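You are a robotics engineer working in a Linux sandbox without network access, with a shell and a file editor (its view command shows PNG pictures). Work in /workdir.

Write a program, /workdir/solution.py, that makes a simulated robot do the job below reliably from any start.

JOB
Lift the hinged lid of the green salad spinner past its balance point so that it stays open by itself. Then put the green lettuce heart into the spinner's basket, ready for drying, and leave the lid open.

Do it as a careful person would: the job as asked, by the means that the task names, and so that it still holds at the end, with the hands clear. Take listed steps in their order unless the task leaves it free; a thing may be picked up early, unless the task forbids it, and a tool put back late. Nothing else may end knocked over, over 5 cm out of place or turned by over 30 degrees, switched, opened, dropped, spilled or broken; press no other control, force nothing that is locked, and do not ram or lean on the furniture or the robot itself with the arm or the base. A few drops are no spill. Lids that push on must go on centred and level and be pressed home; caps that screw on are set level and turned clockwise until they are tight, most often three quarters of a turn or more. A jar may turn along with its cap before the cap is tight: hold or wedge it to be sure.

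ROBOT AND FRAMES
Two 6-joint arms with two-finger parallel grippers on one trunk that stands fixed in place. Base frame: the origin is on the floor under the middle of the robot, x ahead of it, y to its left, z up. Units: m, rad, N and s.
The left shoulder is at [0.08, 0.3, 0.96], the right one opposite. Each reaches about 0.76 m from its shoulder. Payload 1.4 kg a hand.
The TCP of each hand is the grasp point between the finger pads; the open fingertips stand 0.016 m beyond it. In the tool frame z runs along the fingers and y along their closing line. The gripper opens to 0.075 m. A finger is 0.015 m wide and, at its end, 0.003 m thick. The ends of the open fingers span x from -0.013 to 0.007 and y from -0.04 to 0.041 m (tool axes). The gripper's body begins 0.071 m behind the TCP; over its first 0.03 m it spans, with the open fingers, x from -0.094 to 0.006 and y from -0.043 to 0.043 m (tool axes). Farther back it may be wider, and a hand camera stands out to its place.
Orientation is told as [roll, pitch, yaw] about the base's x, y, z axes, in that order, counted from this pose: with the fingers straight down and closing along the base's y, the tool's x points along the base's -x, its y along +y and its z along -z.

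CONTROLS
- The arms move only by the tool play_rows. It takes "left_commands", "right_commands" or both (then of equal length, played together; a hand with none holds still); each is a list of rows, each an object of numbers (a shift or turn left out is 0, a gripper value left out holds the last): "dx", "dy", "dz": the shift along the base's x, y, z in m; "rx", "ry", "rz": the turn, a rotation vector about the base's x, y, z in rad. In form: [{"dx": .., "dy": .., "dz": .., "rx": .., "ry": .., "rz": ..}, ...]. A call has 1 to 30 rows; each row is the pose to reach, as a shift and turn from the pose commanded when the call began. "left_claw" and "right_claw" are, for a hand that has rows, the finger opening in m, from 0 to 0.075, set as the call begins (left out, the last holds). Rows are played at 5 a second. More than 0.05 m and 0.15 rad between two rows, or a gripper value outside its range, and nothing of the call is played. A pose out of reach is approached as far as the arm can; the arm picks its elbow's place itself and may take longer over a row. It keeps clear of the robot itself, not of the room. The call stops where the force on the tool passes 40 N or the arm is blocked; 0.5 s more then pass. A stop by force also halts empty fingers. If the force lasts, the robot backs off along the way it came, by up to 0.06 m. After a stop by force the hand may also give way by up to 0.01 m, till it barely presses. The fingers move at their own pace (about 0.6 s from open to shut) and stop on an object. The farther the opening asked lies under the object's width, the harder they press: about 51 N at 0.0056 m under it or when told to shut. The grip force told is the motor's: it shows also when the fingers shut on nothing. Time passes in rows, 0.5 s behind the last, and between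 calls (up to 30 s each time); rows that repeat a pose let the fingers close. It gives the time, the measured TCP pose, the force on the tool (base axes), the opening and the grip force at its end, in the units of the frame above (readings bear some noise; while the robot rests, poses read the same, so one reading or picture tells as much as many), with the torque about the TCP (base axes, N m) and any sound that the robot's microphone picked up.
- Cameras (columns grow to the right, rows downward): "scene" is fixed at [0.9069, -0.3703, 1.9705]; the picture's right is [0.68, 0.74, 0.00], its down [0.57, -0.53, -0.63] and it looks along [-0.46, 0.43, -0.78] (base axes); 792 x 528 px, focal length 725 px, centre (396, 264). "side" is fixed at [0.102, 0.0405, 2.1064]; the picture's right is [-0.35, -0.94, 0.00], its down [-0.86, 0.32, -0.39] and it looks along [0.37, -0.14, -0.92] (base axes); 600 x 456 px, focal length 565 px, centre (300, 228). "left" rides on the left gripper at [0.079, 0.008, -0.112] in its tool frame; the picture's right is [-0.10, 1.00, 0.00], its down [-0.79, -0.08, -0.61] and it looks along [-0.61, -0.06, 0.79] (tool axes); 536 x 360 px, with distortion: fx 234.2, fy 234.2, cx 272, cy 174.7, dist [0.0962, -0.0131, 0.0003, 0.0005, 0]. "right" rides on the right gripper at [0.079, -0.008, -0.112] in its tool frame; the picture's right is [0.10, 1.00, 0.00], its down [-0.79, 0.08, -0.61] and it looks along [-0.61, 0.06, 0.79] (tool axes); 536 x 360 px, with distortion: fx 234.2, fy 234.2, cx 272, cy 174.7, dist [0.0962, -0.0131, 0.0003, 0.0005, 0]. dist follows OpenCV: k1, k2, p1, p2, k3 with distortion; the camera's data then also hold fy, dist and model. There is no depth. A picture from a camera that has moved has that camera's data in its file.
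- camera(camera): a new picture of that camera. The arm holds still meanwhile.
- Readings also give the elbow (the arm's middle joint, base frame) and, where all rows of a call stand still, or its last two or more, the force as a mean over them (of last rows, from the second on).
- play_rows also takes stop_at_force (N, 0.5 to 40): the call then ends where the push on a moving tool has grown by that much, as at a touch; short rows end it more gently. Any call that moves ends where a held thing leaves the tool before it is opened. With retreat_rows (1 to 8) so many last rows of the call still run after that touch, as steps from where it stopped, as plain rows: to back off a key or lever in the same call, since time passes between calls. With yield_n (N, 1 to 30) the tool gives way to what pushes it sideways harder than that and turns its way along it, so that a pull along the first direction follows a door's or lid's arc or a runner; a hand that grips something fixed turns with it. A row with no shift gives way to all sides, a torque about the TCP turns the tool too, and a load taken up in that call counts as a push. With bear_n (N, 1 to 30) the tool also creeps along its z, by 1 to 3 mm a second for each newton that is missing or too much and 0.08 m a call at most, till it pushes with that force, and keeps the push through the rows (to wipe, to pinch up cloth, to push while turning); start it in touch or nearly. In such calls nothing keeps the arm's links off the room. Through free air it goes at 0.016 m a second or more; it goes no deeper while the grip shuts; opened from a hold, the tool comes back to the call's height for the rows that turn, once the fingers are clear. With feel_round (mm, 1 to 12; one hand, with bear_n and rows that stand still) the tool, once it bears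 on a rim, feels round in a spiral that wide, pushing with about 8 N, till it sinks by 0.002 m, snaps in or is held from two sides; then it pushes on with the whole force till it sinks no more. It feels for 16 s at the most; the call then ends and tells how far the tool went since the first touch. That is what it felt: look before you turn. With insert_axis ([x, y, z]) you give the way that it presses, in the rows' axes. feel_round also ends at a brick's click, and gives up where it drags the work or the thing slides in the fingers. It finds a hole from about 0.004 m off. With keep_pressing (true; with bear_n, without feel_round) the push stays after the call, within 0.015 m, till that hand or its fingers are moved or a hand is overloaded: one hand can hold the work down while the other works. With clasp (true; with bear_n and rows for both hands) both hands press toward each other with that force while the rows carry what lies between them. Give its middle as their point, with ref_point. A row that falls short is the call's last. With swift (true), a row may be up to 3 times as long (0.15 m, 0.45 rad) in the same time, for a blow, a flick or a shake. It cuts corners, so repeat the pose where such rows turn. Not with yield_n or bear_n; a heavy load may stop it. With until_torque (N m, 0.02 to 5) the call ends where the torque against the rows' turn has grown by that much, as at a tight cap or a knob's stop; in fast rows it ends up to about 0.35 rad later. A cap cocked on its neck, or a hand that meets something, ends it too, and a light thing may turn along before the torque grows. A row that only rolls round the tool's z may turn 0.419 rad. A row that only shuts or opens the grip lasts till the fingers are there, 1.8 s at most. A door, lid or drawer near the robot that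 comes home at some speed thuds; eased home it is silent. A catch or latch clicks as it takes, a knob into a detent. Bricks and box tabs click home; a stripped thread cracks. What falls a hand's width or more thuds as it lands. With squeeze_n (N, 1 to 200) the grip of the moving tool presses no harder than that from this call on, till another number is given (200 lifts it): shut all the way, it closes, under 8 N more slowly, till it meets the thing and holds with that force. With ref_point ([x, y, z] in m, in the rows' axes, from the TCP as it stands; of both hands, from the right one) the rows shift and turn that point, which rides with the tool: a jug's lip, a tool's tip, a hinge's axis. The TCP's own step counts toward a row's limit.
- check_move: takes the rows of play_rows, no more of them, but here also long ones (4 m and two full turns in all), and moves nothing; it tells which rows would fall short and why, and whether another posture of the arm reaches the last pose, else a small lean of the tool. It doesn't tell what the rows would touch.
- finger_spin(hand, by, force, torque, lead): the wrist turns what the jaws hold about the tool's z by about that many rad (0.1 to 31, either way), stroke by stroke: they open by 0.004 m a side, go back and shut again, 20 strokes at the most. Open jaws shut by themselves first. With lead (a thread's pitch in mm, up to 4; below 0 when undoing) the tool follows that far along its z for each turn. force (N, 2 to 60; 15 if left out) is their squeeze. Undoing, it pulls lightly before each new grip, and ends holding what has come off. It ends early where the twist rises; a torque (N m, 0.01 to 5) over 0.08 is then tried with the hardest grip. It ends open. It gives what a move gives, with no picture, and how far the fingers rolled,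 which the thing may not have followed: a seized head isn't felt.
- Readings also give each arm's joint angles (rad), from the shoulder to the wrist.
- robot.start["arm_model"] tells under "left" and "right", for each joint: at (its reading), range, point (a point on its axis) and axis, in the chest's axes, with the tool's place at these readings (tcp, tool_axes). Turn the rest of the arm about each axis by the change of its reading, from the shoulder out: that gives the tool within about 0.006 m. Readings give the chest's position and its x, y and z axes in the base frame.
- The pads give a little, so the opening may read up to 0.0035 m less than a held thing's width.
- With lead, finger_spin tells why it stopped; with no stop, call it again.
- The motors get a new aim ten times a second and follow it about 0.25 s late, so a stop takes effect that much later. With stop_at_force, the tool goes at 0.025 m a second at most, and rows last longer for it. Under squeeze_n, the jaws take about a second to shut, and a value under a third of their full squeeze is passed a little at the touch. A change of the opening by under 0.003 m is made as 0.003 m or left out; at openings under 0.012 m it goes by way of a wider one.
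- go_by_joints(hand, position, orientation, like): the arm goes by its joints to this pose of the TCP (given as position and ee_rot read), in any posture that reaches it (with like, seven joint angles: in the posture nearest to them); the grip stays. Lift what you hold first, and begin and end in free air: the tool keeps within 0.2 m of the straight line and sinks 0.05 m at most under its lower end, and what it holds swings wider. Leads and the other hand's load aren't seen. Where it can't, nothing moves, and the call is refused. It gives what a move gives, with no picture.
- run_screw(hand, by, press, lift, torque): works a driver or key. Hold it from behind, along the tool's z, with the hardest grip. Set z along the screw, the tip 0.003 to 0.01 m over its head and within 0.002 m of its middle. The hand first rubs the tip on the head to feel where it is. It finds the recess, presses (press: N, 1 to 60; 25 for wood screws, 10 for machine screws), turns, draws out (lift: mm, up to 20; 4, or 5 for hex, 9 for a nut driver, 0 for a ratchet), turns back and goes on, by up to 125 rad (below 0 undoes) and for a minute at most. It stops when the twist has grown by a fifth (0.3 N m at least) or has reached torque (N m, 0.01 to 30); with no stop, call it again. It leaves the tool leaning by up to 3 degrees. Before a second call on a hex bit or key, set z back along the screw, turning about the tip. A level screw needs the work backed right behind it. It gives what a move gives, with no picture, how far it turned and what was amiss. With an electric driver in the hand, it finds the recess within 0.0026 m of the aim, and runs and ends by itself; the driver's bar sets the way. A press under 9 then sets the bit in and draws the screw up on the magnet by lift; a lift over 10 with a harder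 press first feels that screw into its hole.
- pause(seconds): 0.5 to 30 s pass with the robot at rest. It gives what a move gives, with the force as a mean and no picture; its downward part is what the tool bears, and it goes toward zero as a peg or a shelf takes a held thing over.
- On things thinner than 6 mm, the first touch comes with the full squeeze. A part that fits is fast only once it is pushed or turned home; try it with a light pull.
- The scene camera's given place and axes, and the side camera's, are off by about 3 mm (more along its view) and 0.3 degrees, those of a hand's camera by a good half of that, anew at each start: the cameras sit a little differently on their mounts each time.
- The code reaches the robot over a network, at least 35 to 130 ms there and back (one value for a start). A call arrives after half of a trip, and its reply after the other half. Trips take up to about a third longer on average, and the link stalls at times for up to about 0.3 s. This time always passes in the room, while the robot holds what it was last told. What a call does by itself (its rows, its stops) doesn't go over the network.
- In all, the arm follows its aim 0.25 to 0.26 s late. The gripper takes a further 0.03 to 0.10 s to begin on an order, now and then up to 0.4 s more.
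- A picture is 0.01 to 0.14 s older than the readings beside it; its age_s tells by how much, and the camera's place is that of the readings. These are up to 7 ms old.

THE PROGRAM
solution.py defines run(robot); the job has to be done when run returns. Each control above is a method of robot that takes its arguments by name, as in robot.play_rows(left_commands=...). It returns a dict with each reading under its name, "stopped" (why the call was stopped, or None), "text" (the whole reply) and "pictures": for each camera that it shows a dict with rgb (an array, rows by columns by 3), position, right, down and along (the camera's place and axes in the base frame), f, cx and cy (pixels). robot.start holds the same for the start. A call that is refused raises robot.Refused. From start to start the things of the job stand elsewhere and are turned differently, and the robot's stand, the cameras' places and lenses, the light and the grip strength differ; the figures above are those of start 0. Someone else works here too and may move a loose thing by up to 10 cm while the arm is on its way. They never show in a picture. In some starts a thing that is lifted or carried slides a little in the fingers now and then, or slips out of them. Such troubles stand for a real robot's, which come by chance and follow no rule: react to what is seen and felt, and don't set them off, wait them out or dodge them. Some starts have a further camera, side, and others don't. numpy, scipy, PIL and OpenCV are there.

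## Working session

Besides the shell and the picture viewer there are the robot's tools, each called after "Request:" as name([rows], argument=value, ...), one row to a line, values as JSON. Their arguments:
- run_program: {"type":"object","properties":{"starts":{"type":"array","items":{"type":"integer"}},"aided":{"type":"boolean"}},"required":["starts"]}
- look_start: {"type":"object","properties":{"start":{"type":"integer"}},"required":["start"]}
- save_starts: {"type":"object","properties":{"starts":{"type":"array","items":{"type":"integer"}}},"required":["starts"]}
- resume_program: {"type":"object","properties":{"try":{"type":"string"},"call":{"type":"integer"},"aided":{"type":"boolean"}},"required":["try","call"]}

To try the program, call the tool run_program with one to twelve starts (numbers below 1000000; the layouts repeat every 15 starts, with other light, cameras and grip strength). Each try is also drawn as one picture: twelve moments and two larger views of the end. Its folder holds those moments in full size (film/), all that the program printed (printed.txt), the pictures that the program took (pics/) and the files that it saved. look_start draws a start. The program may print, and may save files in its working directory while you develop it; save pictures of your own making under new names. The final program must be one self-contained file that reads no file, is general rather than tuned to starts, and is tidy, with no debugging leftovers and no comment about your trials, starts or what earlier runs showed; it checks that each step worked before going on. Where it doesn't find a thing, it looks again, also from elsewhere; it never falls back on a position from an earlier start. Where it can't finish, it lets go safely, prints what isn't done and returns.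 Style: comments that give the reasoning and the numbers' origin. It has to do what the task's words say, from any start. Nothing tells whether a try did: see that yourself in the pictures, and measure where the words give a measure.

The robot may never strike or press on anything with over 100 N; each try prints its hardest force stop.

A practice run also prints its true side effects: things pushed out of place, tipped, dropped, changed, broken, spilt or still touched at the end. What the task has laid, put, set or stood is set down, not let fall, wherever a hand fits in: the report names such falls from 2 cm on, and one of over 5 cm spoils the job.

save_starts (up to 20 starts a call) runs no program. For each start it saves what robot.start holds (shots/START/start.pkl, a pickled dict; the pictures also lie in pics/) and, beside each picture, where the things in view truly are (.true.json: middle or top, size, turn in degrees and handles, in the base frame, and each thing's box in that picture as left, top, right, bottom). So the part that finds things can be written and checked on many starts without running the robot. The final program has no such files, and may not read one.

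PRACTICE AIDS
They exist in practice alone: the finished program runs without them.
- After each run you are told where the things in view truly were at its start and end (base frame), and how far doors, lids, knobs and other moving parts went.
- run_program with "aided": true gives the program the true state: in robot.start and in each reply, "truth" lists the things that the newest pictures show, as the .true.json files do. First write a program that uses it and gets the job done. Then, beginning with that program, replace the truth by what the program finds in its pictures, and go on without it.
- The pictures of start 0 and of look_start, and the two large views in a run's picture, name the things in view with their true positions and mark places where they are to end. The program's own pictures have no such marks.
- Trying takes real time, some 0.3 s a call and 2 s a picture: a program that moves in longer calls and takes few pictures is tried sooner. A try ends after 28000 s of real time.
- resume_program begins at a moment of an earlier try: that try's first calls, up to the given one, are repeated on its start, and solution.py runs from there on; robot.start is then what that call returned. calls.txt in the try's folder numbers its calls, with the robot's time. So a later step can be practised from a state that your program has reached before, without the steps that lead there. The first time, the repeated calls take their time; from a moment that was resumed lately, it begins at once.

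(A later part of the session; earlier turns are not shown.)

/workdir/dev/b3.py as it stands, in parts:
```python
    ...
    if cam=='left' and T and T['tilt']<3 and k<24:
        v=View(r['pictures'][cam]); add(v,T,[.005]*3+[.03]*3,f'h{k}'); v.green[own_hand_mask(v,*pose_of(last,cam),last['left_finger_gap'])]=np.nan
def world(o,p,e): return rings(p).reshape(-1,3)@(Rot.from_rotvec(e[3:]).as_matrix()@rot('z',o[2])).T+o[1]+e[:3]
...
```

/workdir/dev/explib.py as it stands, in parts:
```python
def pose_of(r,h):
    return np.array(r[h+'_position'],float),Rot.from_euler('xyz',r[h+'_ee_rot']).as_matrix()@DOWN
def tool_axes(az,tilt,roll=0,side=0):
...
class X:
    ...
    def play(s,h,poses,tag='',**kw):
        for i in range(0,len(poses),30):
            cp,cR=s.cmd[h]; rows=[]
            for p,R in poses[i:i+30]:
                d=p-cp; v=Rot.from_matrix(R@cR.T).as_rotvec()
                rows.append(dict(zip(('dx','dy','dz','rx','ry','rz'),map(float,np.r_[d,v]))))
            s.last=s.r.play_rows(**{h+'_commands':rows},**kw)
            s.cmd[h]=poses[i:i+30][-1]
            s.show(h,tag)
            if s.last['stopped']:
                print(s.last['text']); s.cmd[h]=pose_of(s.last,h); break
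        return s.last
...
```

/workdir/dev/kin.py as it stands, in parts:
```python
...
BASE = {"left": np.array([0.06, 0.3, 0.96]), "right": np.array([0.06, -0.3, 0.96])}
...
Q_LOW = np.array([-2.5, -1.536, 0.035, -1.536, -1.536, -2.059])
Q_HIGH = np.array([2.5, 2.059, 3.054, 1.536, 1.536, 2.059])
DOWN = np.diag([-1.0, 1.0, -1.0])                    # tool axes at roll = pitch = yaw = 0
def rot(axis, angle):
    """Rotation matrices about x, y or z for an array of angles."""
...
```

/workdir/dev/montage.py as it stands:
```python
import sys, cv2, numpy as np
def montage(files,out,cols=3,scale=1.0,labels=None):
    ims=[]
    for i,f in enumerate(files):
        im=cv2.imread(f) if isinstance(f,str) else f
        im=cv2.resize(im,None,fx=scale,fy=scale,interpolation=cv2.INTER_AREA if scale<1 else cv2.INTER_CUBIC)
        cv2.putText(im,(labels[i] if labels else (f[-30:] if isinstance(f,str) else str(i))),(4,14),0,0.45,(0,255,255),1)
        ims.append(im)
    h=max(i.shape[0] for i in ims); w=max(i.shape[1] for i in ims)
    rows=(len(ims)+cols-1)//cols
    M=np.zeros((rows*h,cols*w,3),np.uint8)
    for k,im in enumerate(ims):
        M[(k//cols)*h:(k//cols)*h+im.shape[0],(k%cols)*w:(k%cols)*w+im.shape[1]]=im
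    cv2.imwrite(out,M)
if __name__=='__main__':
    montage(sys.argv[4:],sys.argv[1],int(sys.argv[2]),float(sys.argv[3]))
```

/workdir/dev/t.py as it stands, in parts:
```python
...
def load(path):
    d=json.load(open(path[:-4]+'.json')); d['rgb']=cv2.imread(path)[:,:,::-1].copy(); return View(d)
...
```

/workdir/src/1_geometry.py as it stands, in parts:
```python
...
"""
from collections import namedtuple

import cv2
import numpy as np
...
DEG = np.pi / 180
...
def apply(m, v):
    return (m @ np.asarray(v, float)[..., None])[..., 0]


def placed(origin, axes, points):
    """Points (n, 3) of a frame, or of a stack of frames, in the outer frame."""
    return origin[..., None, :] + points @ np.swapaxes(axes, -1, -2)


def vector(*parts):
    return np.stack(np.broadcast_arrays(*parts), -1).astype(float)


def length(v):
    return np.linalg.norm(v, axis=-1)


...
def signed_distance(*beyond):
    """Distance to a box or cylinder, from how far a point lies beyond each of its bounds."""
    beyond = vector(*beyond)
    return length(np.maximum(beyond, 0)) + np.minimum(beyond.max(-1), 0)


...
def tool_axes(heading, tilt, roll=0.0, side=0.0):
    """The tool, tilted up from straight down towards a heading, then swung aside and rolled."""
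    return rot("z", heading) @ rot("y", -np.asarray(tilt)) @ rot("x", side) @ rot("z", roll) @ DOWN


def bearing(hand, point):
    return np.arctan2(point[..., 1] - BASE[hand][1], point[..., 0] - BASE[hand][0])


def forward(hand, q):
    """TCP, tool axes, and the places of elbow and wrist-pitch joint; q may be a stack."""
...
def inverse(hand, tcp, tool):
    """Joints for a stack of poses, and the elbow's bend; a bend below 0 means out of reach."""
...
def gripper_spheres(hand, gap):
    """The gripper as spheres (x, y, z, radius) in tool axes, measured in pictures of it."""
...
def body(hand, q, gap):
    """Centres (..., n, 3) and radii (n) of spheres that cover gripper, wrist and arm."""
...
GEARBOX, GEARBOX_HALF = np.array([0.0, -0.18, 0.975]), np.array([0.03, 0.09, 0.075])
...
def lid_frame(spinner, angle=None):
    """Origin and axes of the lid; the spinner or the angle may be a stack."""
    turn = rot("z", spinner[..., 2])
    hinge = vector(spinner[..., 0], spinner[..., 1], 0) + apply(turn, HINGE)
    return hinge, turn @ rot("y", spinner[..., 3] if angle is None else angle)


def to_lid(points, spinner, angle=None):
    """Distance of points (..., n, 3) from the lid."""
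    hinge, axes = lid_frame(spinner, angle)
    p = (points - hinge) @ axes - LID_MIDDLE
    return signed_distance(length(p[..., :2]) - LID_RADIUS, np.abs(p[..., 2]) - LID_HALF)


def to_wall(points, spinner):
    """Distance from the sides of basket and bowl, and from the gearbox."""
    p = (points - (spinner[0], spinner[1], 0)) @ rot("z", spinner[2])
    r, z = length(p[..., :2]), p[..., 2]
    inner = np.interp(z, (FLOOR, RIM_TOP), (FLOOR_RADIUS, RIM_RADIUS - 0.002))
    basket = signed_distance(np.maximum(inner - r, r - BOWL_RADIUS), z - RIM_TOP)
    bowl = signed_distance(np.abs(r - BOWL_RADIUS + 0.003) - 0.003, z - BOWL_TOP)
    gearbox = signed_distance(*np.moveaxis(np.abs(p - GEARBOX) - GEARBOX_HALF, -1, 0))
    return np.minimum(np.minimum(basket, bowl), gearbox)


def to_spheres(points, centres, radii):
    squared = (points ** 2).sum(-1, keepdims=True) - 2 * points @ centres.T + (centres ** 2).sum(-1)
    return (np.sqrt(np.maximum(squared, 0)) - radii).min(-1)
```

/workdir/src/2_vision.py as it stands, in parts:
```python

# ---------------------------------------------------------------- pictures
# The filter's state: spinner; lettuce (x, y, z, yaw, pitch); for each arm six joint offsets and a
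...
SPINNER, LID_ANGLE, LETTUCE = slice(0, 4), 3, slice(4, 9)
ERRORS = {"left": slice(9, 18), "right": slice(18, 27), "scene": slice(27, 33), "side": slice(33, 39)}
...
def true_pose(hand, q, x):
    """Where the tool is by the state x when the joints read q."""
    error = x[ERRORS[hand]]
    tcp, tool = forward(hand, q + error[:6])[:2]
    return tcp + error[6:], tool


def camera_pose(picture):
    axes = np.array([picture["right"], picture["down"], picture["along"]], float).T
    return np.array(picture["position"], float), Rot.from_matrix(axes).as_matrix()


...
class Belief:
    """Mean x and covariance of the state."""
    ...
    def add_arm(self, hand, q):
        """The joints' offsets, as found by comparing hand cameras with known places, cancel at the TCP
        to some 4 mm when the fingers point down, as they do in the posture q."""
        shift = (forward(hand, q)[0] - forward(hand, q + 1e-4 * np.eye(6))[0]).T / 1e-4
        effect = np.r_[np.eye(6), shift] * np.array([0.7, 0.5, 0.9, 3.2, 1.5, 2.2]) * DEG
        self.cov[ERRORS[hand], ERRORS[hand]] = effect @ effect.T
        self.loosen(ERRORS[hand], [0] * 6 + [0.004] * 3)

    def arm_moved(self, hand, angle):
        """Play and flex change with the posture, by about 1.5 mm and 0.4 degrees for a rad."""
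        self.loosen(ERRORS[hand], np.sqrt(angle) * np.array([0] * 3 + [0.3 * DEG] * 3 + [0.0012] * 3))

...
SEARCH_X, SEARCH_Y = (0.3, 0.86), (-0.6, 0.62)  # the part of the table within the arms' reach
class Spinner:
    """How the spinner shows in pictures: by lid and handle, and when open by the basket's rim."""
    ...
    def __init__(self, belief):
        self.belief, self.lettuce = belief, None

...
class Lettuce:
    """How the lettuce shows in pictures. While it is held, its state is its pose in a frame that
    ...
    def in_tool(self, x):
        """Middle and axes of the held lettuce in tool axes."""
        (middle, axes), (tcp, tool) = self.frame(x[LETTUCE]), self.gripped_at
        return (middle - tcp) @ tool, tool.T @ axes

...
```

```bash
cd /workdir && cat > src/3_arm.py <<'E'


# ---------------------------------------------------------------- moving
class Setback(Exception):
    """A step did not work. The job is taken up again from what can be seen then."""


# The longest step (m, rad) from one row to the next; rows are 0.2 s apart.
BRISK, CARRYING, SLOW = (0.035, 0.13), (0.02, 0.08), (0.008, 0.04)


class Arm:
    """Works in read joints; the belief turns true poses into them and back."""

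    def __init__(self, robot, hand, belief):
        self.robot, self.hand, self.belief = robot, hand, belief
        tcp, tool = self.read(robot.start)
        place, axes = camera_pose(robot.start["pictures"][hand])
        self.mount = (place - tcp) @ tool, tool.T @ axes
        belief.add_arm(hand, self.q)

    def read(self, reply):
        tcp = np.array(reply[self.hand + "_position"], float)
        tool = Rot.from_euler("xyz", reply[self.hand + "_ee_rot"]).as_matrix() @ DOWN
        self.q, self.gap = inverse(self.hand, tcp, tool)[0], reply[self.hand + "_finger_gap"]
        return tcp, tool

    def read_camera(self, picture):
        """A picture comes without readings, but its camera's place tells them."""
        place, axes = camera_pose(picture)
        tool = axes @ self.mount[1].T
        self.q = inverse(self.hand, place - tool @ self.mount[0], tool)[0]

    def pose(self):
        return true_pose(self.hand, self.q, self.belief.x)

    def joints(self, tcp, tool):
        """Joints for true poses, and their margin (rad) to the nearest limit or to a stretched arm."""
        error = self.belief.x[ERRORS[self.hand]]
        q, bend = inverse(self.hand, tcp - error[6:], tool)
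        q = q - error[:6]
        return q, np.minimum(np.minimum(q - Q_LOW, Q_HIGH - q).min(-1), (bend - 0.25) / 2)

    def spheres(self, q, gap):
        error = self.belief.x[ERRORS[self.hand]]
        centres, radii = body(self.hand, q + error[:6], gap)
        return centres + error[6:], radii

    def play(self, postures, claw=None, **options):
        """Plays one row for each posture. The rows count from the pose read, not from the pose
        commanded, so that the arm's sag, which lies between the two, is made up for by itself."""
        if claw is not None:
            options[self.hand + "_claw"] = claw
        for first in range(0, len(postures), 30):
            before = self.q
            here, tool = forward(self.hand, before)[:2]
            tcps, tools = forward(self.hand, np.array(postures[first:first + 30]))[:2]
            steps = np.c_[tcps - here, Rot.from_matrix(tools @ tool.T).as_rotvec()]
            rows = [dict(zip(("dx", "dy", "dz", "rx", "ry", "rz"), step)) for step in steps.tolist()]
            try:
                reply = self.robot.play_rows(**{self.hand + "_commands": rows}, **options)
            except self.robot.Refused as why:
                raise Setback(f"a move of the {self.hand} arm was refused: {why}")
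            self.read(reply)
            self.belief.arm_moved(self.hand, length(self.q - before))
            if reply["stopped"]:
                raise Setback(f"the {self.hand} arm was stopped: {reply['stopped']}")

    def follow(self, postures, pace):
        """Goes through these postures, evenly in the joints from one to the next."""
        corners = np.r_[[self.q], postures]
        fine = np.linspace(corners[:-1], corners[1:], 40, endpoint=False, axis=1).reshape(-1, 6)
        fine = np.r_[fine, corners[-1:]]
        tcps, tools = forward(self.hand, fine)[:2]
        turns = Rot.from_matrix(tools[1:] @ np.swapaxes(tools[:-1], 1, 2)).magnitude()
        rows = np.r_[0, np.cumsum(np.maximum(length(np.diff(tcps, axis=0)) / pace[0], turns / pace[1]) + 1e-9)]
        at = np.linspace(0, rows[-1], int(rows[-1]) + 2)[1:]
        self.play(np.stack([np.interp(at, rows, joint) for joint in fine.T], 1))

    def trace(self, tcps, tools, pace=SLOW, within=None):
        """Goes through true poses. Friction leaves the tool up to 0.01 m short of the last one,
        so it is aimed at again until the tool is within the distance asked."""
        postures, margins = self.joints(np.reshape(tcps, (-1, 3)), np.reshape(tools, (-1, 3, 3)))
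        if margins.min() < -0.02:
            raise Setback(f"the {self.hand} arm can't reach a pose it needs")
        postures = np.clip(postures, Q_LOW, Q_HIGH)
        self.follow(postures, pace)
        for _ in range(3):
            if within is None or length(forward(self.hand, postures[-1])[0] - forward(self.hand, self.q)[0]) < within:
                break
            self.follow(postures[-1:], SLOW)

    def shift(self, by, pace=SLOW):
        """Moves straight by this much. Where the wrist is at its limit, the tool leans instead."""
        tcp, tool = self.pose()
        postures = self.joints(tcp + np.linspace(0, 1, 5)[1:, None] * by, tool)[0]
        self.follow(np.clip(postures, Q_LOW + 0.03, Q_HIGH - 0.03), pace)

    def back_off(self, distance, pace=SLOW):
        self.shift(-distance * self.pose()[1][:, 2], pace)

    def grip(self, force):
        """Under a force limit the jaws take a second or two to shut."""
        self.play([self.q] * 10, claw=0.0, squeeze_n=force)

    def set_gap(self, gap):
        self.play([self.q] * 4, claw=gap)
E
cat > src/4_plan.py <<'E'


# ---------------------------------------------------------------- planning
def lack(value, wanted, scale):
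    """The cost of having less than is wanted, at the worst point of a path: 1 for a lack of one scale."""
    return (np.maximum(wanted - value.reshape(len(value), -1).min(1), 0) / scale) ** 2


def minimise(cost, bounds, count=400, rounds=20):
    """Differential evolution. The cost takes a stack of guesses; gives the best and its cost."""
    random = np.random.default_rng(0)
    low, high = np.array(bounds, float).T
    guesses = random.uniform(low, high, (4 * count, len(low)))
    costs = cost(guesses)
    for _ in range(rounds):
        best = np.argsort(costs)[:count // 5]
        guesses, costs = guesses[best], costs[best]
        a, b, c = (guesses[random.integers(n, size=count)] for n in (len(best) // 3, len(best), len(best)))
        young = np.clip(a + random.uniform(0.2, 0.9, (count, 1)) * (b - c), low, high)
        guesses, costs = np.r_[guesses, young], np.r_[costs, cost(young)]
    return guesses[costs.argmin()], costs.min()


def narrowed(bounds, near):
    """Bounds for mending a plan rather than making a new one."""
    low, high = np.array(bounds, float).T
    if near is None:
        return np.c_[low, high]
    return np.c_[np.maximum(low, near - 0.06 * (high - low)), np.minimum(high, near + 0.06 * (high - low))]


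def way_out(hand, tcp, tool, back, up, lean):
    """Poses (n, k) that leave n poses by k steps back along the fingers and up. Higher up the wrist
    can't bend so far down, so the tool leans outward by the angles given."""
    turn = rot("z", bearing(hand, tcp))[:, None]
    tcps = tcp[:, None] - back[..., None] * tool[:, None, :, 2] + vector(0, 0, up)
    return tcps, turn @ rot("y", -lean) @ np.swapaxes(turn, -1, -2) @ tool[:, None]


# The handle is held at this lid angle while the other hand goes under the lid; the opening, 0.08 m
# high there, takes the shut fingers with 0.025 m to spare above them.
HANDOVER, HEADROOM = 32 * DEG, 9 * DEG
LID_AIM = 98 * DEG  # the balance point is near 88 degrees, but the hinge's friction holds the lid there

Plan = namedtuple("Plan", "cost arm values")


class Planner:
    """Chooses poses by the belief as it stands. A plan is a few numbers from which the poses follow,
    so that they move along with every later correction of the belief."""
    PLACING = [(5 * DEG, 70 * DEG), (-45 * DEG, 45 * DEG), (-115 * DEG, 115 * DEG),  # tilt, side, roll
               (-0.03, 0.03), (-0.03, 0.03), (0.001, 0.045),  # the lettuce's x and y in the basket, its drop
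               (0.015, 0.05), (0, 40 * DEG)]                  # the way out: back, lean
    PICKING = [(-0.035, 0.0), (-35 * DEG, 60 * DEG), (-30 * DEG, 30 * DEG),  # along its axis, pitch, roll
               (0, 30 * DEG)]                                                # lean on the way out

    def __init__(self, arms, spinner, lettuce):
        self.arms, self.spinner, self.lettuce = arms, spinner, lettuce

    def other(self, arm):
        return next(other for other in self.arms.values() if other is not arm)

    def to_spinner(self, points):
        """Distance from the spinner without its lid, taken as solid."""
        state = self.spinner.state
        solid = signed_distance(length(points[..., :2] - state[:2]) - BOWL_RADIUS, points[..., 2] - BOWL_TOP)
        return np.minimum(solid, to_wall(points, state))

    def free_room(self, arm, q):
        """How far an arm and its load stay from everything, for moves through the air."""
        centres, radii = arm.spheres(q, OPEN)
        if self.lettuce.holder == arm.hand:
            core = placed(*self.lettuce.in_tool(arm.belief.x), CORE)
            centres = np.concatenate([centres, placed(*true_pose(arm.hand, q, arm.belief.x), core)], -2)
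            radii = np.r_[radii, CORE_RADII]
        other = self.other(arm)
        room = [signed_distance(SEARCH_X[0] - centres[..., 0], centres[..., 2] - CLUTTER),
                to_spheres(centres, *other.spheres(other.q, other.gap))]
        if self.spinner.known:
            room += [self.to_spinner(centres), to_lid(centres, self.spinner.state)]
        else:  # it could be anywhere on the table
            room.append(signed_distance(SEARCH_X[0] + 0.1 - centres[..., 0], centres[..., 2] - BOWL_TOP - 0.04))
        return (np.min(room, 0) - radii).min(-1)

    def route(self, arm, goal):
        """Postures that lead to the goal: straight in the joints, or by way of one more."""
        def path(via):
            return np.concatenate([np.linspace(arm.q, via, 7, axis=1)[:, 1:], np.linspace(via, goal, 7, axis=1)[:, 1:-1]], 1)

        def cost(via):
            tight = np.maximum(0.05 - self.free_room(arm, path(via)), 0) / 0.02
            return (tight ** 2).sum(1) + length(via - arm.q) ** 2 + length(via - goal) ** 2

        middle = (arm.q + goal) / 2
        wanted = min(0.04, self.free_room(arm, np.array([arm.q, goal])).min() - 0.005)
        if self.free_room(arm, path(middle[None])).min() > wanted:
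            return [goal]
        bounds = np.c_[np.maximum(middle - 0.8, Q_LOW + (0.1, 0.1, 0.5, 0.1, 0.1, 0.1)), np.minimum(middle + 0.8, Q_HIGH - 0.1)]
        via = minimise(cost, bounds, count=100, rounds=12)[0]
        if self.free_room(arm, path(via[None])).min() < min(0.01, wanted):
            raise Setback(f"the {arm.hand} arm finds no free way")
        return [via, goal]

    def viewpoint(self, arm, target, heading=None):
        """A posture with the fingers pointing at the target from about 0.17 m, as steeply as may be:
        the target then shows in the free upper part of the hand camera's picture."""
        wanted = bearing(arm.hand, target) if heading is None else heading

        def posture(p):
            tool = tool_axes(p[:, 0], p[:, 1])
            return arm.joints(target - p[:, 2:] * tool[..., 2], tool)

        def cost(p):
            q, margin = posture(p)
            return (lack(margin, 0.12, 0.02) + lack(self.free_room(arm, q), 0.07, 0.015)
                    + (p[:, 0] - wanted) ** 2 * 4 + p[:, 1] ** 2 * 4 + ((p[:, 2] - 0.17) / 0.06) ** 2)

        best = minimise(cost, [(wanted - 1, wanted + 1), (0, 85 * DEG), (0.12, 0.4)], count=100, rounds=10)[0]
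        return np.clip(posture(best[None])[0][0], Q_LOW + 0.03, Q_HIGH - 0.03)

    # The lid
    def lifting_poses(self, p, angles):
        """The handle is pinched by its ends. The jaws then close along the hinge, so the handle can
        turn between them, and the tool's tilt (p: with the lid shut, at the handover) is free."""
        state = self.spinner.state
        hinge, axes = lid_frame(state, angles)
        tools = tool_axes(state[2], p[..., :1] + (p[..., 1:] - p[..., :1]) * angles / HANDOVER)
        return np.broadcast_to(hinge + apply(axes, HANDLE + (0.002, 0, 0.003)), tools.shape[:-1]), tools

    def plan_lifting(self, arm):
        angles = np.array([0, 0, 0.5, 1, 1]) * HANDOVER
        back = np.array([0.06, 0, 0, 0, 0.07])[:, None]

        def cost(p):
            tcps, tools = self.lifting_poses(p, angles)
            q, margin = arm.joints(tcps - back * tools[..., 2], tools)
            centres, radii = arm.spheres(q, 2 * HANDLE_HALF[1])
            return (lack(margin, 0.15, 0.05) + lack(to_lid(centres, self.spinner.state, angles) - radii, 0.007, 0.003)
                    + lack(self.to_spinner(centres) - radii, 0.012, 0.005) + (p[:, 1] - p[:, 0] - HANDOVER / 2) ** 2)

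        values, value = minimise(cost, [(65 * DEG, 90 * DEG), (75 * DEG, 115 * DEG)], count=100, rounds=8)
        return Plan(value, arm, values)

    def pushing_poses(self, p, angles):
        """The shut fingertips bear on the lid's underside. p: their place on it (two numbers) and the
        tool's heading and tilt, first at the handover and then with the lid open, and its roll."""
        share = ((angles - HANDOVER) / (LID_AIM - HANDOVER)).clip(0, 1)[:, None]
        now = p[..., None, :4] * (1 - share) + p[..., None, 4:8] * share
        tools = tool_axes(now[..., 2], now[..., 3], p[..., 8:])
        hinge, axes = lid_frame(self.spinner.state, angles)
        # The tips make a face of 0.02 by 0.006 m, of which the corner nearest to the lid touches.
        corner = np.abs((axes[:, None, :, 2] @ tools)[..., 0, :2]) @ (0.01, 0.003)
        touch = hinge + apply(axes, LID_MIDDLE + vector(now[..., 0], now[..., 1], -LID_HALF - corner))
        return touch - apply(tools, (-0.003, 0, FINGERTIP)), tools

    def plan_pushing(self, arm, lifter=None, first=HANDOVER):
        """first is the lid's angle while the hand goes under it; lifter, the spheres of what holds it."""
        lids = np.r_[first, first, np.linspace(first, LID_AIM, 5), LID_AIM]
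        angles = lids - np.r_[HEADROOM, HEADROOM, np.zeros(6)]
        back = np.r_[0.08, np.zeros(6), 0.06][:, None]

        def cost(p):
            tcps, tools = self.pushing_poses(p, angles)
            q, margin = arm.joints(tcps - back * tools[..., 2], tools)
            centres, radii = arm.spheres(q, 0.0)
            to_the_lid = to_lid(centres, self.spinner.state, lids) - radii
            spot = p[:, :8].reshape(-1, 2, 4)[..., :2]
            total = (lack(margin, 0.15, 0.04) + lack(self.to_spinner(centres) - radii, 0.025, 0.008)
                     + lack(to_the_lid[:, :2], 0.02, 0.005) + lack(to_the_lid[:, 2:, BEHIND_TIPS], 0.014, 0.005)
                     + lack(to_the_lid[:, 2:, 4:8], 0.005, 0.003) + lack(LID_RADIUS - length(spot), 0.035, 0.008)
                     # Far from the hinge and near the middle line the least force shoves the loose spinner.
                     + lack(-spot[..., 0], 0.05, 0.04) + (spot[..., 1] ** 2).sum(1) / 0.1 ** 2
                     + 0.2 * (length(np.diff(q, axis=1)) ** 2).sum(1))
            if lifter is not None:
                total += lack(to_spheres(centres[:, :3], *lifter) - radii, 0.04, 0.01)
            return total

        heading = bearing(arm.hand, self.spinner.state)
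        end = [(-0.09, 0.03), (-0.09, 0.09), (heading - 0.9, heading + 0.9), (60 * DEG, 135 * DEG)]
        values, value = minimise(cost, end + end + [(-100 * DEG, 100 * DEG)], count=250)
        return Plan(value, arm, values)

    def plan_opening(self):
        """Plans for the lifting and the pushing hand, with the arms shared out in the better way."""
        options = []
        for arm in self.arms.values():
            lift = self.plan_lifting(arm)
            q = arm.joints(*self.lifting_poses(lift.values, np.array([HANDOVER])))[0][0]
            options.append((lift, self.plan_pushing(self.other(arm), arm.spheres(q, OPEN))))
        return min(options, key=lambda plans: plans[0].cost + plans[1].cost)

    # The lettuce
    def placing_poses(self, arm, p, middle, axis):
        """From the pose that sets the lettuce down, out to the one over the basket.
        middle and axis are the lettuce's in tool axes."""
        state = self.spinner.state
        tool = tool_axes(bearing(arm.hand, state), p[:, 0], p[:, 2], p[:, 1])
        touching = (CORE_RADII - CORE[:, 0] * apply(tool, axis)[:, 2:]).max(1) - CORE_RADII.max() + LYING
        tcp = vector(state[0] + p[:, 3], state[1] + p[:, 4], FLOOR + touching + p[:, 5]) - apply(tool, middle)
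        back, up = p[:, 6:7] * np.array([0, 0.5, 1, 1, 1, 1]), np.array([0, 0, 0, 0.035, 0.075, 0.125])
        return way_out(arm.hand, tcp, tool, back, up, p[:, 7:] * (back / 2 + up) / 0.15)

    def placing_faults(self, arm, p, middle, axis):
        """The margin of the joints, the room round the hand and round the lettuce, and how far the
        lettuce's middle sinks when it is let go."""
        state = self.spinner.state
        tcps, tools = self.placing_poses(arm, p, middle, axis)
        q, margin = arm.joints(tcps, tools)
        centres, radii = arm.spheres(q, OPEN)
        room = np.minimum(np.minimum(to_wall(centres, state), to_lid(centres, state)), centres[..., 2] - FLOOR) - radii
        core = placed(tcps, tools, (middle[..., None, :] + CORE[:, :1] * axis[..., None, :])[..., None, :, :])
        sinks = (tcps[:, 0] + apply(tools[:, 0], middle))[:, 2] - FLOOR - LYING
        return margin, room, np.minimum(to_wall(core, state), to_lid(core, state)) - CORE_RADII, sinks

    def placing_cost(self, *plan):
        margin, hand_room, lettuce_room, sinks = self.placing_faults(*plan)
        return (lack(margin, 0.1, 0.03) + lack(hand_room, 0.016, 0.005) + lack(lettuce_room, 0.009, 0.005)
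                + (sinks / 0.012) ** 2)

    def plan_placing(self, arm, near=None):
        middle, axes = self.lettuce.in_tool(arm.belief.x)
        values, value = minimise(lambda p: self.placing_cost(arm, p, middle, axes[:, 0]), narrowed(self.PLACING, near))
        return Plan(value, arm, values)

    @staticmethod
    def grasp(p):
        """TCP and tool axes in the lettuce's frame. p[4] turns the camera to the stem (0) or away (pi)."""
        tool = rot("x", p[:, 2]) @ tool_axes(p[:, 4], p[:, 1])
        return vector(p[:, 0], 0, 0) - 0.002 * tool[..., 2], tool

    def picking_poses(self, arm, p, lying=None):
        """From the grip out to the pose for the first close look."""
        middle, axes = self.lettuce.frame(self.lettuce.state * (1, 1, 1, 1, 0) if lying is None else lying)
        tcp, tool = self.grasp(p)
        back = np.array([0, 0.025, 0.055, 0.11])
        return way_out(arm.hand, middle + apply(axes, tcp), axes @ tool, back, 0 * back, p[:, 3:4] * back / 0.11)

    def picking_cost(self, arm, p, lying=None):
        tcps, tools = self.picking_poses(arm, p, lying)
        q, margin = arm.joints(tcps, tools)
        centres, radii = arm.spheres(q, OPEN)
        frame = self.lettuce.frame(self.lettuce.state if lying is None else lying)
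        core = placed(*frame, CORE)[..., None, None, :, :]
        to_lettuce = (length(centres[..., BEHIND_FINGERS, None, :] - core) - CORE_RADII).min(-1) - radii[BEHIND_FINGERS]
        to_spinner = np.minimum(self.to_spinner(centres), to_lid(centres, self.spinner.state)) - radii
        height = centres[..., 2] - radii
        # Other things lie on the table, though hardly within 0.1 m of the lettuce.
        afar = (length(centres[..., :2] - frame[0][..., None, None, :2]) > 0.1) & (centres[..., 0] > SEARCH_X[0])
        return (lack(margin, 0.1, 0.03) + lack(height[..., :-4], TABLE + 0.012, 0.003) + lack(to_spinner, 0.02, 0.006)
                + lack(to_lettuce, 0.012, 0.005) + lack(np.where(afar, height, 2), CLUTTER, 0.025)
                # At -0.027 it is 0.06 m wide and leaves each finger 0.007 m; at its middle only 0.003.
                + lack(-p[:, :1], 0.027, 0.01) + (p[:, 2] / (20 * DEG)) ** 2)

    def plan_picking(self, near=None):
        """The grip is chosen together with the way into the basket: the hand is nearly as big as
        the basket, and only some grips let the lettuce down to its floor."""
        plans = []
        for arm in self.arms.values() if near is None else [near.arm]:
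            def cost(p):
                tcp, tool = self.grasp(p)
                middle = -apply(np.swapaxes(tool, 1, 2), tcp)
                return self.picking_cost(arm, p) + self.placing_cost(arm, p[:, 5:], middle, tool[:, 0])

            if length(self.lettuce.state[:2] - BASE[arm.hand][:2]) > 0.8:
                continue
            for flip in (0, np.pi) if near is None else [near.values[4]]:
                bounds = narrowed(self.PICKING + [(flip, flip)] + self.PLACING, near and near.values)
                values, value = minimise(cost, bounds, rounds=30 if near is None else 8)
                plans.append(Plan(value, arm, values))
        if not plans:
            raise Setback("the lettuce is out of reach")
        return min(plans, key=lambda plan: plan.cost)
E
sed -i 's/        self.belief, self.lettuce = belief, None/        self.belief, self.lettuce, self.known = belief, None, False/' src/2_vision.py
cat > dev/u.py <<'E'
import sys,os,json,glob,pickle,time
os.chdir('/workdir'); sys.path.insert(0,'dev')
for f in sorted(glob.glob('src/[1-5]_*.py')): exec(compile(open(f).read(),f,'exec'))
np.set_printoptions(precision=3,suppress=True,linewidth=220)
from montage import montage
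def truth(s):
    T={}
    for f in glob.glob(f'shots/{s}/pics/*.true.json'):
        for t in json.load(open(f))['things']: T[t['name']]=t
    return T
class Fake:
    def __init__(s,n): s.start=pickle.load(open(f'shots/{n}/start.pkl','rb'))
def setup(n,true=True):
    r=Fake(n); b=Belief(); arms={h:Arm(r,h,b) for h in BASE}; sp=Spinner(b); le=Lettuce(b,sp); T=truth(n)
    p=T['salad spinner lid']['pivot']; L=T['lettuce heart']
    ts,tl=np.array([p[0]-.125,p[1],0,0]),np.array(L['centre']+[L['yaw']*DEG,0])
    if true: b.x[SPINNER]=ts; b.x[LETTUCE]=tl; sp.known=le.known=True
    return r,b,arms,sp,le,Planner(arms,sp,le),ts,tl
E
cat > dev/c1.py <<'E'
exec(open('dev/u.py').read())
for n in range(15):
    r,b,arms,sp,le,P,ts,tl=setup(n)
    if n in (0,1,10,11,6):
        t=time.time(); lift,push=P.plan_opening()
        print('LID',n,ts[:2],lift.arm.hand,'%.2f'%lift.cost,(lift.values/DEG).round(),'%.2f'%push.cost,(push.values*np.r_[[1e3,1e3,1/DEG,1/DEG]*2,1/DEG]).round(),'%.1fs'%(time.time()-t))
    b.x[3]=LID_AIM
    t=time.time(); pl=P.plan_picking(); v=pl.values[None]; tcp,tool=P.grasp(v); mid=-apply(np.swapaxes(tool,1,2),tcp)
    f=P.placing_faults(pl.arm,v[:,5:],mid,tool[:,0])
    print(n,tl[:2],'yaw %.0f'%(tl[3]/DEG),pl.arm.hand[0],'cost %.1f pick %.1f'%(pl.cost,P.picking_cost(pl.arm,v)[0]),(v[0]*np.r_[1e3,[1/DEG]*7,[1e3]*4,1/DEG]).round(),'m %.2f room %.0f let %.0f sink %.0f'%(f[0].min(),f[1].min()*1e3,f[2].min()*1e3,f[3][0]*1e3),'%.1fs'%(time.time()-t))
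E
python3 dev/c1.py
```

```text
LID 0 [0.55 0.05] left 0.31 [78. 75.] 0.61 [-59. -57.  34.  99. -46. -21.  22. 119. -65.] 3.3s
0 [0.53  0.252] yaw -172 l cost 11.2 pick 0.3 [-35.  16.   8.   7. 180.  32.  22.  74.   8.   6.  25.  39.  39.] m 0.09 room 5 let 14 sink 29 12.4s
LID 1 [0.55 0.  ] left 0.31 [78. 75.] 0.54 [-57. -56.  32. 101. -48.  -8.   7. 108. -65.] 2.8s
1 [0.614 0.231] yaw -159 l cost 17.8 pick 2.8 [-11.  41.   3.  23. 180.  38.  10.  84.  13. -30.  30.  50.  27.] m 0.11 room 3 let 7 sink 34 12.0s
2 [0.618 0.183] yaw 171 l cost 18.1 pick 5.8 [ -5.  44.   8.   3. 180.  37.   3.  74.  -2. -30.  21.  15.  20.] m 0.11 room 4 let 4 sink 27 12.0s
3 [0.463 0.287] yaw 23 l cost 3.3 pick 0.0 [-26.  23.   1.  14.   0.  39.  -2. -75.  28.   1.   8.  15.  24.] m 0.24 room 8 let 8 sink 10 11.7s
4 [0.694 0.227] yaw -44 l cost 5.0 pick 1.1 [-35.  47.   4.   1.   0.  38.   0.  -0.   7.  -3.  13.  37.  18.] m 0.12 room 9 let 9 sink 16 5.7s
5 [0.636 0.244] yaw -32 l cost 2.8 pick 0.0 [-26.  32.  -1.  10.   0.  39.   1. -70.  30.   4.   2.  15.  14.] m 0.10 room 8 let 8 sink 7 11.4s
LID 6 [ 0.6  -0.15] left 7.77 [ 90. 107.] 0.57 [-55. -59.  35.  98. -54.  -5.   6. 109. -98.] 2.7s
6 [0.524 0.094] yaw 71 r cost 3.5 pick 0.4 [-24.  35.  -8.  29.   0.  38. -12.  49.  22. -21.   8.  15.  36.] m 0.24 room 9 let 7 sink 12 11.4s
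7 [0.677 0.218] yaw -37 l cost 4.6 pick 0.3 [-28.  42.   3.  22.   0.  37.   5. -21.  20.  20.  10.  16.  32.] m 0.18 room 7 let 8 sink 13 5.8s
8 [0.665 0.261] yaw -1 l cost 5.0 pick 0.3 [-35.  42.   4.  28.   0.  38.   0.   1.   6.  -5.  17.  36.  36.] m 0.18 room 8 let 9 sink 18 5.8s
9 [0.487 0.287] yaw -42 l cost 3.0 pick 0.0 [-31.  21.   4.  12.   0.  40.  -1. -80.  30.  -3.   6.  15.  23.] m 0.25 room 8 let 9 sink 9 11.5s
LID 10 [ 0.55 -0.05] left 0.45 [75. 79.] 0.48 [-56. -53.  51.  95. -49.  -3.  31. 102. 100.] 2.8s
10 [0.529 0.239] yaw -163 l cost 17.5 pick 0.1 [-35.  15.   7.  22. 180.  47. -19. -68.   4. -15.  32.  44.  38.] m 0.11 room 3 let 9 sink 40 12.2s
LID 11 [ 0.55 -0.1 ] right 0.31 [78. 75.] 0.93 [-52.  64. -47.  93. -41.  51. -43. 109. -96.] 2.7s
11 [0.423 0.144] yaw 28 r cost 1.6 pick 0.0 [-28.  47.  -3.   0.   0.  30.  -6.  12.   8. -15.   1.  31.  40.] m 0.22 room 11 let 9 sink 9 11.3s
12 [0.677 0.113] yaw 124 l cost 31.7 pick 9.3 [ -2.  53. -10.  26. 180.  51.   9.  62.   1. -22.  22.  24.  36.] m 0.14 room -5 let 4 sink 22 11.4s
13 [0.626 0.268] yaw 17 l cost 3.4 pick 0.0 [-31.  27.  -3.  10.   0.  40.  -4.  74.  13. -30.   5.  16.  23.] m 0.24 room 8 let 8 sink 10 5.6s
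14 [0.605 0.294] yaw -79 l cost 3.8 pick 1.9 [-24.  41.  12.  14.   0.  36.  -5. -66.  27.   3.   2.  15.  18.] m 0.20 room 11 let 8 sink 10 5.7s
```

```bash
cd /workdir && python3 - <<'E'
s=open('src/1_geometry.py').read()
s=s.replace('''    return np.linalg.norm(v, axis=-1)''','''    return np.sqrt(np.einsum("...i,...i->...", v, v))''')
s=s.replace('''    beyond = vector(*beyond)
    return length(np.maximum(beyond, 0)) + np.minimum(beyond.max(-1), 0)''','''    return np.sqrt(sum(np.maximum(b, 0) ** 2 for b in beyond)) + np.minimum(reduce(np.maximum, beyond), 0)''')
s=s.replace("from collections import namedtuple\n","from collections import namedtuple\nfrom functools import reduce\n")
s=s.replace('''    gearbox = signed_distance(*np.moveaxis(np.abs(p - GEARBOX) - GEARBOX_HALF, -1, 0))''','''    gearbox = signed_distance(*(np.abs(p[..., i] - GEARBOX[i]) - GEARBOX_HALF[i] for i in range(3)))''')
open('src/1_geometry.py','w').write(s)
s=open('src/4_plan.py').read()
s=s.replace("(-0.03, 0.03), (-0.03, 0.03), (0.001, 0.045)","(-0.04, 0.04), (-0.04, 0.04), (0.001, 0.045)")
open('src/4_plan.py','w').write(s)
E
cat > dev/c2.py <<'E'
exec(open('dev/u.py').read())
r,b,arms,sp,le,P,ts,tl=setup(3); b.x[3]=LID_AIM; arm=arms['left']
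for s,al,fl in ((-.027,0,0),(-.027,20,0),(-.027,42,0),(-.02,16,180),(-.015,-10,180),(-.015,42,180)):
  tcp,tool=P.grasp(np.array([[s,al*DEG,0,0,fl*DEG]])); mid=-tool[0].T@tcp[0]; ax=tool[0,0]
  for rr,kw in (((-115,115),{}),((-115,-35),dict(rounds=60,count=200)),((-35,35),dict(rounds=60,count=200)),((35,115),dict(rounds=60,count=200))):
    B=list(P.PLACING); B[2]=np.array(rr)*DEG; t=time.time()
    v,c=minimise(lambda p:P.placing_cost(arm,p,mid,ax),B,**kw); f=P.placing_faults(arm,v[None],mid,ax)
    k=np.argsort(f[1][0].min(0))[:4]
    print(s,al,fl,rr,'%.1f'%c,(v*np.r_[[1/DEG]*3,[1e3]*4,1/DEG]).round(),'m %.2f room %.0f let %.0f sink %.0f'%(f[0].min(),f[1].min()*1e3,f[2].min()*1e3,f[3][0]*1e3),k,f[1][0].min(1).argmin(),'%.1fs'%(time.time()-t))
print(gripper_spheres('left',.075)[[12,13,14,15,16,17,27,28,29,30,31,35,36]])
E
python3 dev/c2.py
```

```text
-0.027 0 0 (-115, 115) 4.8 [ 43.  -3. -93.  30. -15.  15.  15.  16.] m 0.22 room 8 let 5 sink 15 [ 0 16 45  2] 0 0.3s
-0.027 0 0 (-115, -35) 4.8 [ 40.  -8. -98.  26. -19.  13.  15.  25.] m 0.24 room 7 let 6 sink 13 [45 16  0  2] 0 0.4s
-0.027 0 0 (-35, 35) 8.8 [ 34.   4. -18.   5.  17.  10.  15.  21.] m 0.13 room 5 let 7 sink 22 [33 45 12 34] 0 0.4s
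-0.027 0 0 (35, 115) 4.7 [ 42.  10. 110.  37. -10.  10.  15.  13.] m 0.13 room 8 let 4 sink 13 [17 45 26  3] 2 0.4s
-0.027 20 0 (-115, 115) 3.2 [ 43.   1. -76.  34.  -2.  12.  15.  37.] m 0.28 room 9 let 8 sink 14 [45 16 36  0] 0 0.3s
-0.027 20 0 (-115, -35) 3.4 [ 44.  -4. -81.  34.  -4.  13.  16.  10.] m 0.13 room 10 let 6 sink 15 [16 35 18 36] 2 0.4s
-0.027 20 0 (-35, 35) 6.7 [ 36.   1. -23.  13.  14.  18.  15.  25.] m 0.15 room 6 let 7 sink 18 [45 12 34 33] 0 0.4s
-0.027 20 0 (35, 115) 3.8 [ 40.   6.  88.  21. -24.   9.  15.  31.] m 0.24 room 8 let 8 sink 12 [45 17 36 35] 0 0.4s
-0.027 42 0 (-115, 115) 3.8 [ 39.  -0. -68.  30.   3.   1.  15.  16.] m 0.11 room 8 let 6 sink 10 [45 16 18 12] 0 0.3s
-0.027 42 0 (-115, -35) 4.8 [ 37.  -6. -68.  25.  -1.   4.  15.  40.] m 0.17 room 6 let 8 sink 12 [45 18 12 16] 0 0.4s
-0.027 42 0 (-35, 35) 4.2 [ 38.   7. -18.  18.  21.  13.  15.  29.] m 0.19 room 8 let 7 sink 15 [45 12 34 33] 0 0.4s
-0.027 42 0 (35, 115) 7.2 [ 40.  -2.  63.  10. -26.  18.  16.  31.] m 0.20 room 8 let 7 sink 26 [45 13 20 17] 0 0.4s
-0.02 16 180 (-115, 115) 14.2 [ 36. -15. -68.  -3.   6.  33.  15.  33.] m 0.10 room 5 let 9 sink 37 [12 45 16 36] 2 0.3s
-0.02 16 180 (-115, -35) 14.3 [ 37. -13. -65.  -5.   4.  33.  20.  21.] m 0.10 room 5 let 9 sink 37 [36 12 45 16] 0 0.4s
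-0.02 16 180 (-35, 35) 19.7 [ 45.   1. -26. -18.   4.  21.  15.  40.] m 0.20 room 2 let -1 sink 34 [36 35 12 45] 0 0.4s
-0.02 16 180 (35, 115) 19.3 [ 42.  11.  35. -13.  15.  24.  15.  27.] m 0.16 room 3 let 0 sink 36 [36 35 13 45] 0 0.4s
-0.015 -10 180 (-115, 115) 8.2 [ 44.   3. -12. -18.  10.   1.  15.  38.] m 0.21 room 10 let 6 sink 31 [35 34 12 45] 0 0.3s
-0.015 -10 180 (-115, -35) 8.5 [ 43. -17. -35.  -7.  18.   1.  15.  40.] m 0.19 room 9 let 6 sink 30 [35 45 12 34] 0 0.4s
-0.015 -10 180 (-35, 35) 8.3 [ 41.  -6. -31. -11.  13.   1.  15.  37.] m 0.15 room 8 let 7 sink 28 [35 45 12 36] 0 0.4s
-0.015 -10 180 (35, 115) 8.6 [ 41.  15.  36. -19.   2.   1.  15.  38.] m 0.16 room 8 let 6 sink 29 [45 35 13 34] 0 0.4s
-0.015 42 180 (-115, 115) 13.3 [ 38.   1.  87.  12. -40.  11.  15.  40.] m 0.12 room 1 let 3 sink 22 [17 45 36 26] 2 0.3s
-0.015 42 180 (-115, -35) 15.1 [ 37. -12. -73.   7.  12.  36.  15.  30.] m 0.13 room 5 let 6 sink 38 [16 36 45 14] 1 0.4s
-0.015 42 180 (-35, 35) 21.3 [ 40.  -1. -32.  -9.  13.  32.  15.  21.] m 0.10 room 1 let -3 sink 30 [36 35 45 12] 0 0.4s
-0.015 42 180 (35, 115) 12.0 [ 43.  13. 113.  38. -33.   4.  15.  19.] m 0.10 room 3 let 1 sink 19 [17 26  0  3] 2 0.4s
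[[-0.004 -0.05  -0.056  0.011]
 [-0.004  0.05  -0.056  0.011]
 [-0.045 -0.05  -0.056  0.011]
 [-0.045  0.05  -0.056  0.011]
 [-0.084 -0.05  -0.056  0.011]
 [-0.084  0.05  -0.056  0.011]
 [-0.078  0.    -0.095  0.02 ]
 [-0.044  0.    -0.1    0.03 ]
 [-0.044  0.    -0.135  0.03 ]
 [-0.044  0.    -0.17   0.03 ]
 [ 0.     0.008 -0.116  0.007]
 [ 0.06   0.008 -0.116  0.007]
 [ 0.083  0.008 -0.117  0.017]]
```

```bash
cd /workdir && python3 - <<'E'
s=open('src/4_plan.py').read()
s=s.replace('''        room = np.minimum(np.minimum(to_wall(centres, state), to_lid(centres, state)), centres[..., 2] - FLOOR) - radii
''','''        over_floor = np.where(length(centres[..., :2] - state[:2]) < BOWL_RADIUS, centres[..., 2] - FLOOR, 1)
        room = np.minimum(np.minimum(to_wall(centres, state), to_lid(centres, state)), over_floor) - radii
''')
open('src/4_plan.py','w').write(s)
E
python3 dev/c2.py | head -24; python3 dev/c1.py | grep -v LID
```

```text
-0.027 0 0 (-115, 115) 3.1 [ 36.  -4. -91.  29. -16.  16.  15.  20.] m 0.10 room 11 let 6 sink 16 [16  0  1  2] 2 0.4s
-0.027 0 0 (-115, -35) 3.4 [ 35.   0. -78.  25.  -3.  18.  15.  21.] m 0.10 room 10 let 7 sink 17 [ 0 16 36  2] 0 0.5s
-0.027 0 0 (-35, 35) 8.2 [ 34.  -3. -29.   9.  16.  10.  15.  21.] m 0.10 room 5 let 6 sink 22 [34 33 12 13] 0 0.5s
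-0.027 0 0 (35, 115) 3.9 [ 37.  -6.  85.  24. -25.  12.  16.  35.] m 0.10 room 9 let 5 sink 13 [17 36  3  0] 2 0.5s
-0.027 20 0 (-115, 115) 1.5 [ 36.   1. -75.  33.  -1.  10.  15.  27.] m 0.10 room 13 let 8 sink 13 [16  0  1 36] 2 0.3s
-0.027 20 0 (-115, -35) 1.5 [ 36.   5. -72.  33.   2.   8.  15.  24.] m 0.10 room 13 let 8 sink 12 [ 0 16  1 36] 0 0.5s
-0.027 20 0 (-35, 35) 6.5 [34.  4. -2.  2.  7. 22. 21. 21.] m 0.10 room 8 let 8 sink 24 [13 34 12 33] 1 0.5s
-0.027 20 0 (35, 115) 2.0 [ 35.  11. 105.  32. -18.   4.  16.  19.] m 0.10 room 11 let 6 sink 10 [17 36  0  1] 2 0.5s
-0.027 42 0 (-115, 115) 3.4 [ 36.   5. -16.  18.  20.  15.  17.  31.] m 0.10 room 11 let 9 sink 18 [12 34  9 13] 2 0.4s
-0.027 42 0 (-115, -35) 2.4 [ 35.  -2. -68.  29.   0.   1.  17.  22.] m 0.09 room 11 let 6 sink 12 [12 16 18 36] 2 0.5s
-0.027 42 0 (-35, 35) 3.8 [35. -0. -2.  1.  3. 16. 24. 40.] m 0.09 room 10 let 8 sink 19 [13 12 34  9] 1 0.5s
-0.027 42 0 (35, 115) 2.8 [ 36.  11.  82.  20. -28.   3.  15.  35.] m 0.09 room 11 let 5 sink 12 [13 20 35 34] 2 0.4s
-0.02 16 180 (-115, 115) 13.8 [ 37. -12. -65.  -2.   8.  36.  15.  22.] m 0.09 room 7 let 8 sink 39 [16 36 12 14] 0 0.4s
-0.02 16 180 (-115, -35) 13.9 [ 37. -12. -64.  -2.   6.  36.  15.  21.] m 0.09 room 7 let 8 sink 39 [36 12 16 14] 0 0.5s
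-0.02 16 180 (-35, 35) 19.8 [ 45.   7. -20. -18.   2.  22.  15.  38.] m 0.16 room 2 let -1 sink 35 [36 35 12 34] 0 0.5s
-0.02 16 180 (35, 115) 16.7 [ 38.  11.  75.   5. -20.  37.  23.  34.] m 0.09 room 4 let 5 sink 38 [36 17 15 26] 0 0.5s
-0.015 -10 180 (-115, 115) 7.9 [ 40.   6.  20. -16.  15.   1.  15.  40.] m 0.10 room 10 let 5 sink 29 [35 13 34 36] 0 0.4s
-0.015 -10 180 (-115, -35) 9.7 [ 39.  -5. -61.  10.  11.  17.  18.  27.] m 0.11 room 9 let 7 sink 33 [36 16 12 14] 0 0.5s
-0.015 -10 180 (-35, 35) 8.7 [ 42.   2. -21. -13.  12.   5.  16.  21.] m 0.14 room 11 let 6 sink 33 [35 12 36 34] 0 0.5s
-0.015 -10 180 (35, 115) 8.5 [ 38.  19.  40. -19.   4.   2.  15.  40.] m 0.10 room 9 let 7 sink 30 [35 13 34 36] 0 0.5s
-0.015 42 180 (-115, 115) 12.4 [ 37.   6.  98.  28. -38.   1.  15.  20.] m 0.10 room 2 let -0 sink 15 [17  0  1  3] 2 0.4s
-0.015 42 180 (-115, -35) 11.5 [ 40.  19. -78.  40.  28.   5.  15.  19.] m 0.10 room 4 let 0 sink 20 [24 16  2  0] 2 0.5s
-0.015 42 180 (-35, 35) 21.3 [ 40.  -1. -32.  -9.  13.  32.  15.  21.] m 0.10 room 1 let -3 sink 30 [36 35 12 34] 0 0.5s
-0.015 42 180 (35, 115) 11.1 [ 34.  17. 112.  39. -27.   2.  16.  20.] m 0.10 room 2 let 3 sink 15 [17  0 36  1] 2 0.5s
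0 [0.53  0.252] yaw -172 l cost 10.1 pick 0.3 [-21.  15.   1.   8. 180.  35. -12. -71.  24.  -0.  27.  25.  27.] m 0.09 room 7 let 8 sink 30 4.6s
1 [0.614 0.231] yaw -159 l cost 11.1 pick 3.6 [-12.  47.   2.  26. 180.  39.  11. -74.  40.  22.   4.  15.  23.] m 0.11 room 6 let 4 sink 18 4.7s
2 [0.618 0.183] yaw 171 l cost 13.3 pick 5.9 [-13.  52.   6.  17. 180.  40.  16. -83.  39.  30.   3.  16.  17.] m 0.10 room 8 let 4 sink 23 4.7s
3 [0.463 0.287] yaw 23 l cost 1.1 pick 0.0 [-26.  31.   2.  23.   0.  36.   0. -71.  33.   3.   5.  16.  21.] m 0.10 room 13 let 8 sink 10 5.0s
4 [0.694 0.227] yaw -44 l cost 4.3 pick 1.0 [-35.  46.   6.   0.   0.  36.   3.  -3.  10.   2.  15.  42.  22.] m 0.13 room 12 let 8 sink 19 2.5s
5 [0.636 0.244] yaw -32 l cost 0.9 pick 0.0 [-29.  28.   4.   3.   0.  35.  -2. -81.  33.  -2.   1.  15.  22.] m 0.10 room 13 let 8 sink 8 4.9s
6 [0.524 0.094] yaw 71 r cost 3.4 pick 0.3 [-30.  34.  -8.   4.   0.  33.  -5.  22.  16. -18.  14.  40.  30.] m 0.09 room 11 let 7 sink 16 4.7s
7 [0.677 0.218] yaw -37 l cost 3.4 pick 0.5 [-35.  44.   3.  21.   0.  34.   2.   2.   5.  -3.  11.  36.  36.] m 0.10 room 10 let 9 sink 14 2.3s
8 [0.665 0.261] yaw -1 l cost 1.0 pick 0.1 [-25.  34.  -1.   5.   0.  36.   1. -71.  35.   6.   1.  16.  21.] m 0.10 room 13 let 8 sink 9 2.3s
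9 [0.487 0.287] yaw -42 l cost 0.9 pick 0.0 [-33.  21.   2.   6.   0.  34.  -2. -89.  31.  -7.   1.  15.  19.] m 0.10 room 12 let 9 sink 7 4.6s
10 [0.529 0.239] yaw -163 l cost 18.2 pick 2.1 [-13.  10.   8.  17. 180.  48.   8. -12. -17.   1.  17.  15.  38.] m 0.10 room 5 let 3 sink 37 4.5s
11 [0.423 0.144] yaw 28 r cost 0.4 pick 0.0 [-34.  39.  -3.   1.   0.  24.  -3.  -0.   3.  -1.   1.  48.  38.] m 0.10 room 15 let 9 sink 7 4.5s
12 [0.677 0.113] yaw 124 l cost 25.0 pick 7.3 [ -6.  53. -10.  29. 180.  52.  -4. -64.  26.  14.  39.  19.  21.] m 0.11 room 6 let 1 sink 41 4.6s
13 [0.626 0.268] yaw 17 l cost 0.9 pick 0.0 [-25.  33.   1.  25.   0.  35.   4. -70.  34.   7.   1.  15.  37.] m 0.10 room 13 let 8 sink 9 2.4s
14 [0.605 0.294] yaw -79 l cost 3.6 pick 2.1 [-21.  37.  12.  10.   0.  38.  -9. -80.  35.   2.   3.  16.  13.] m 0.13 room 12 let 8 sink 10 2.4s
```

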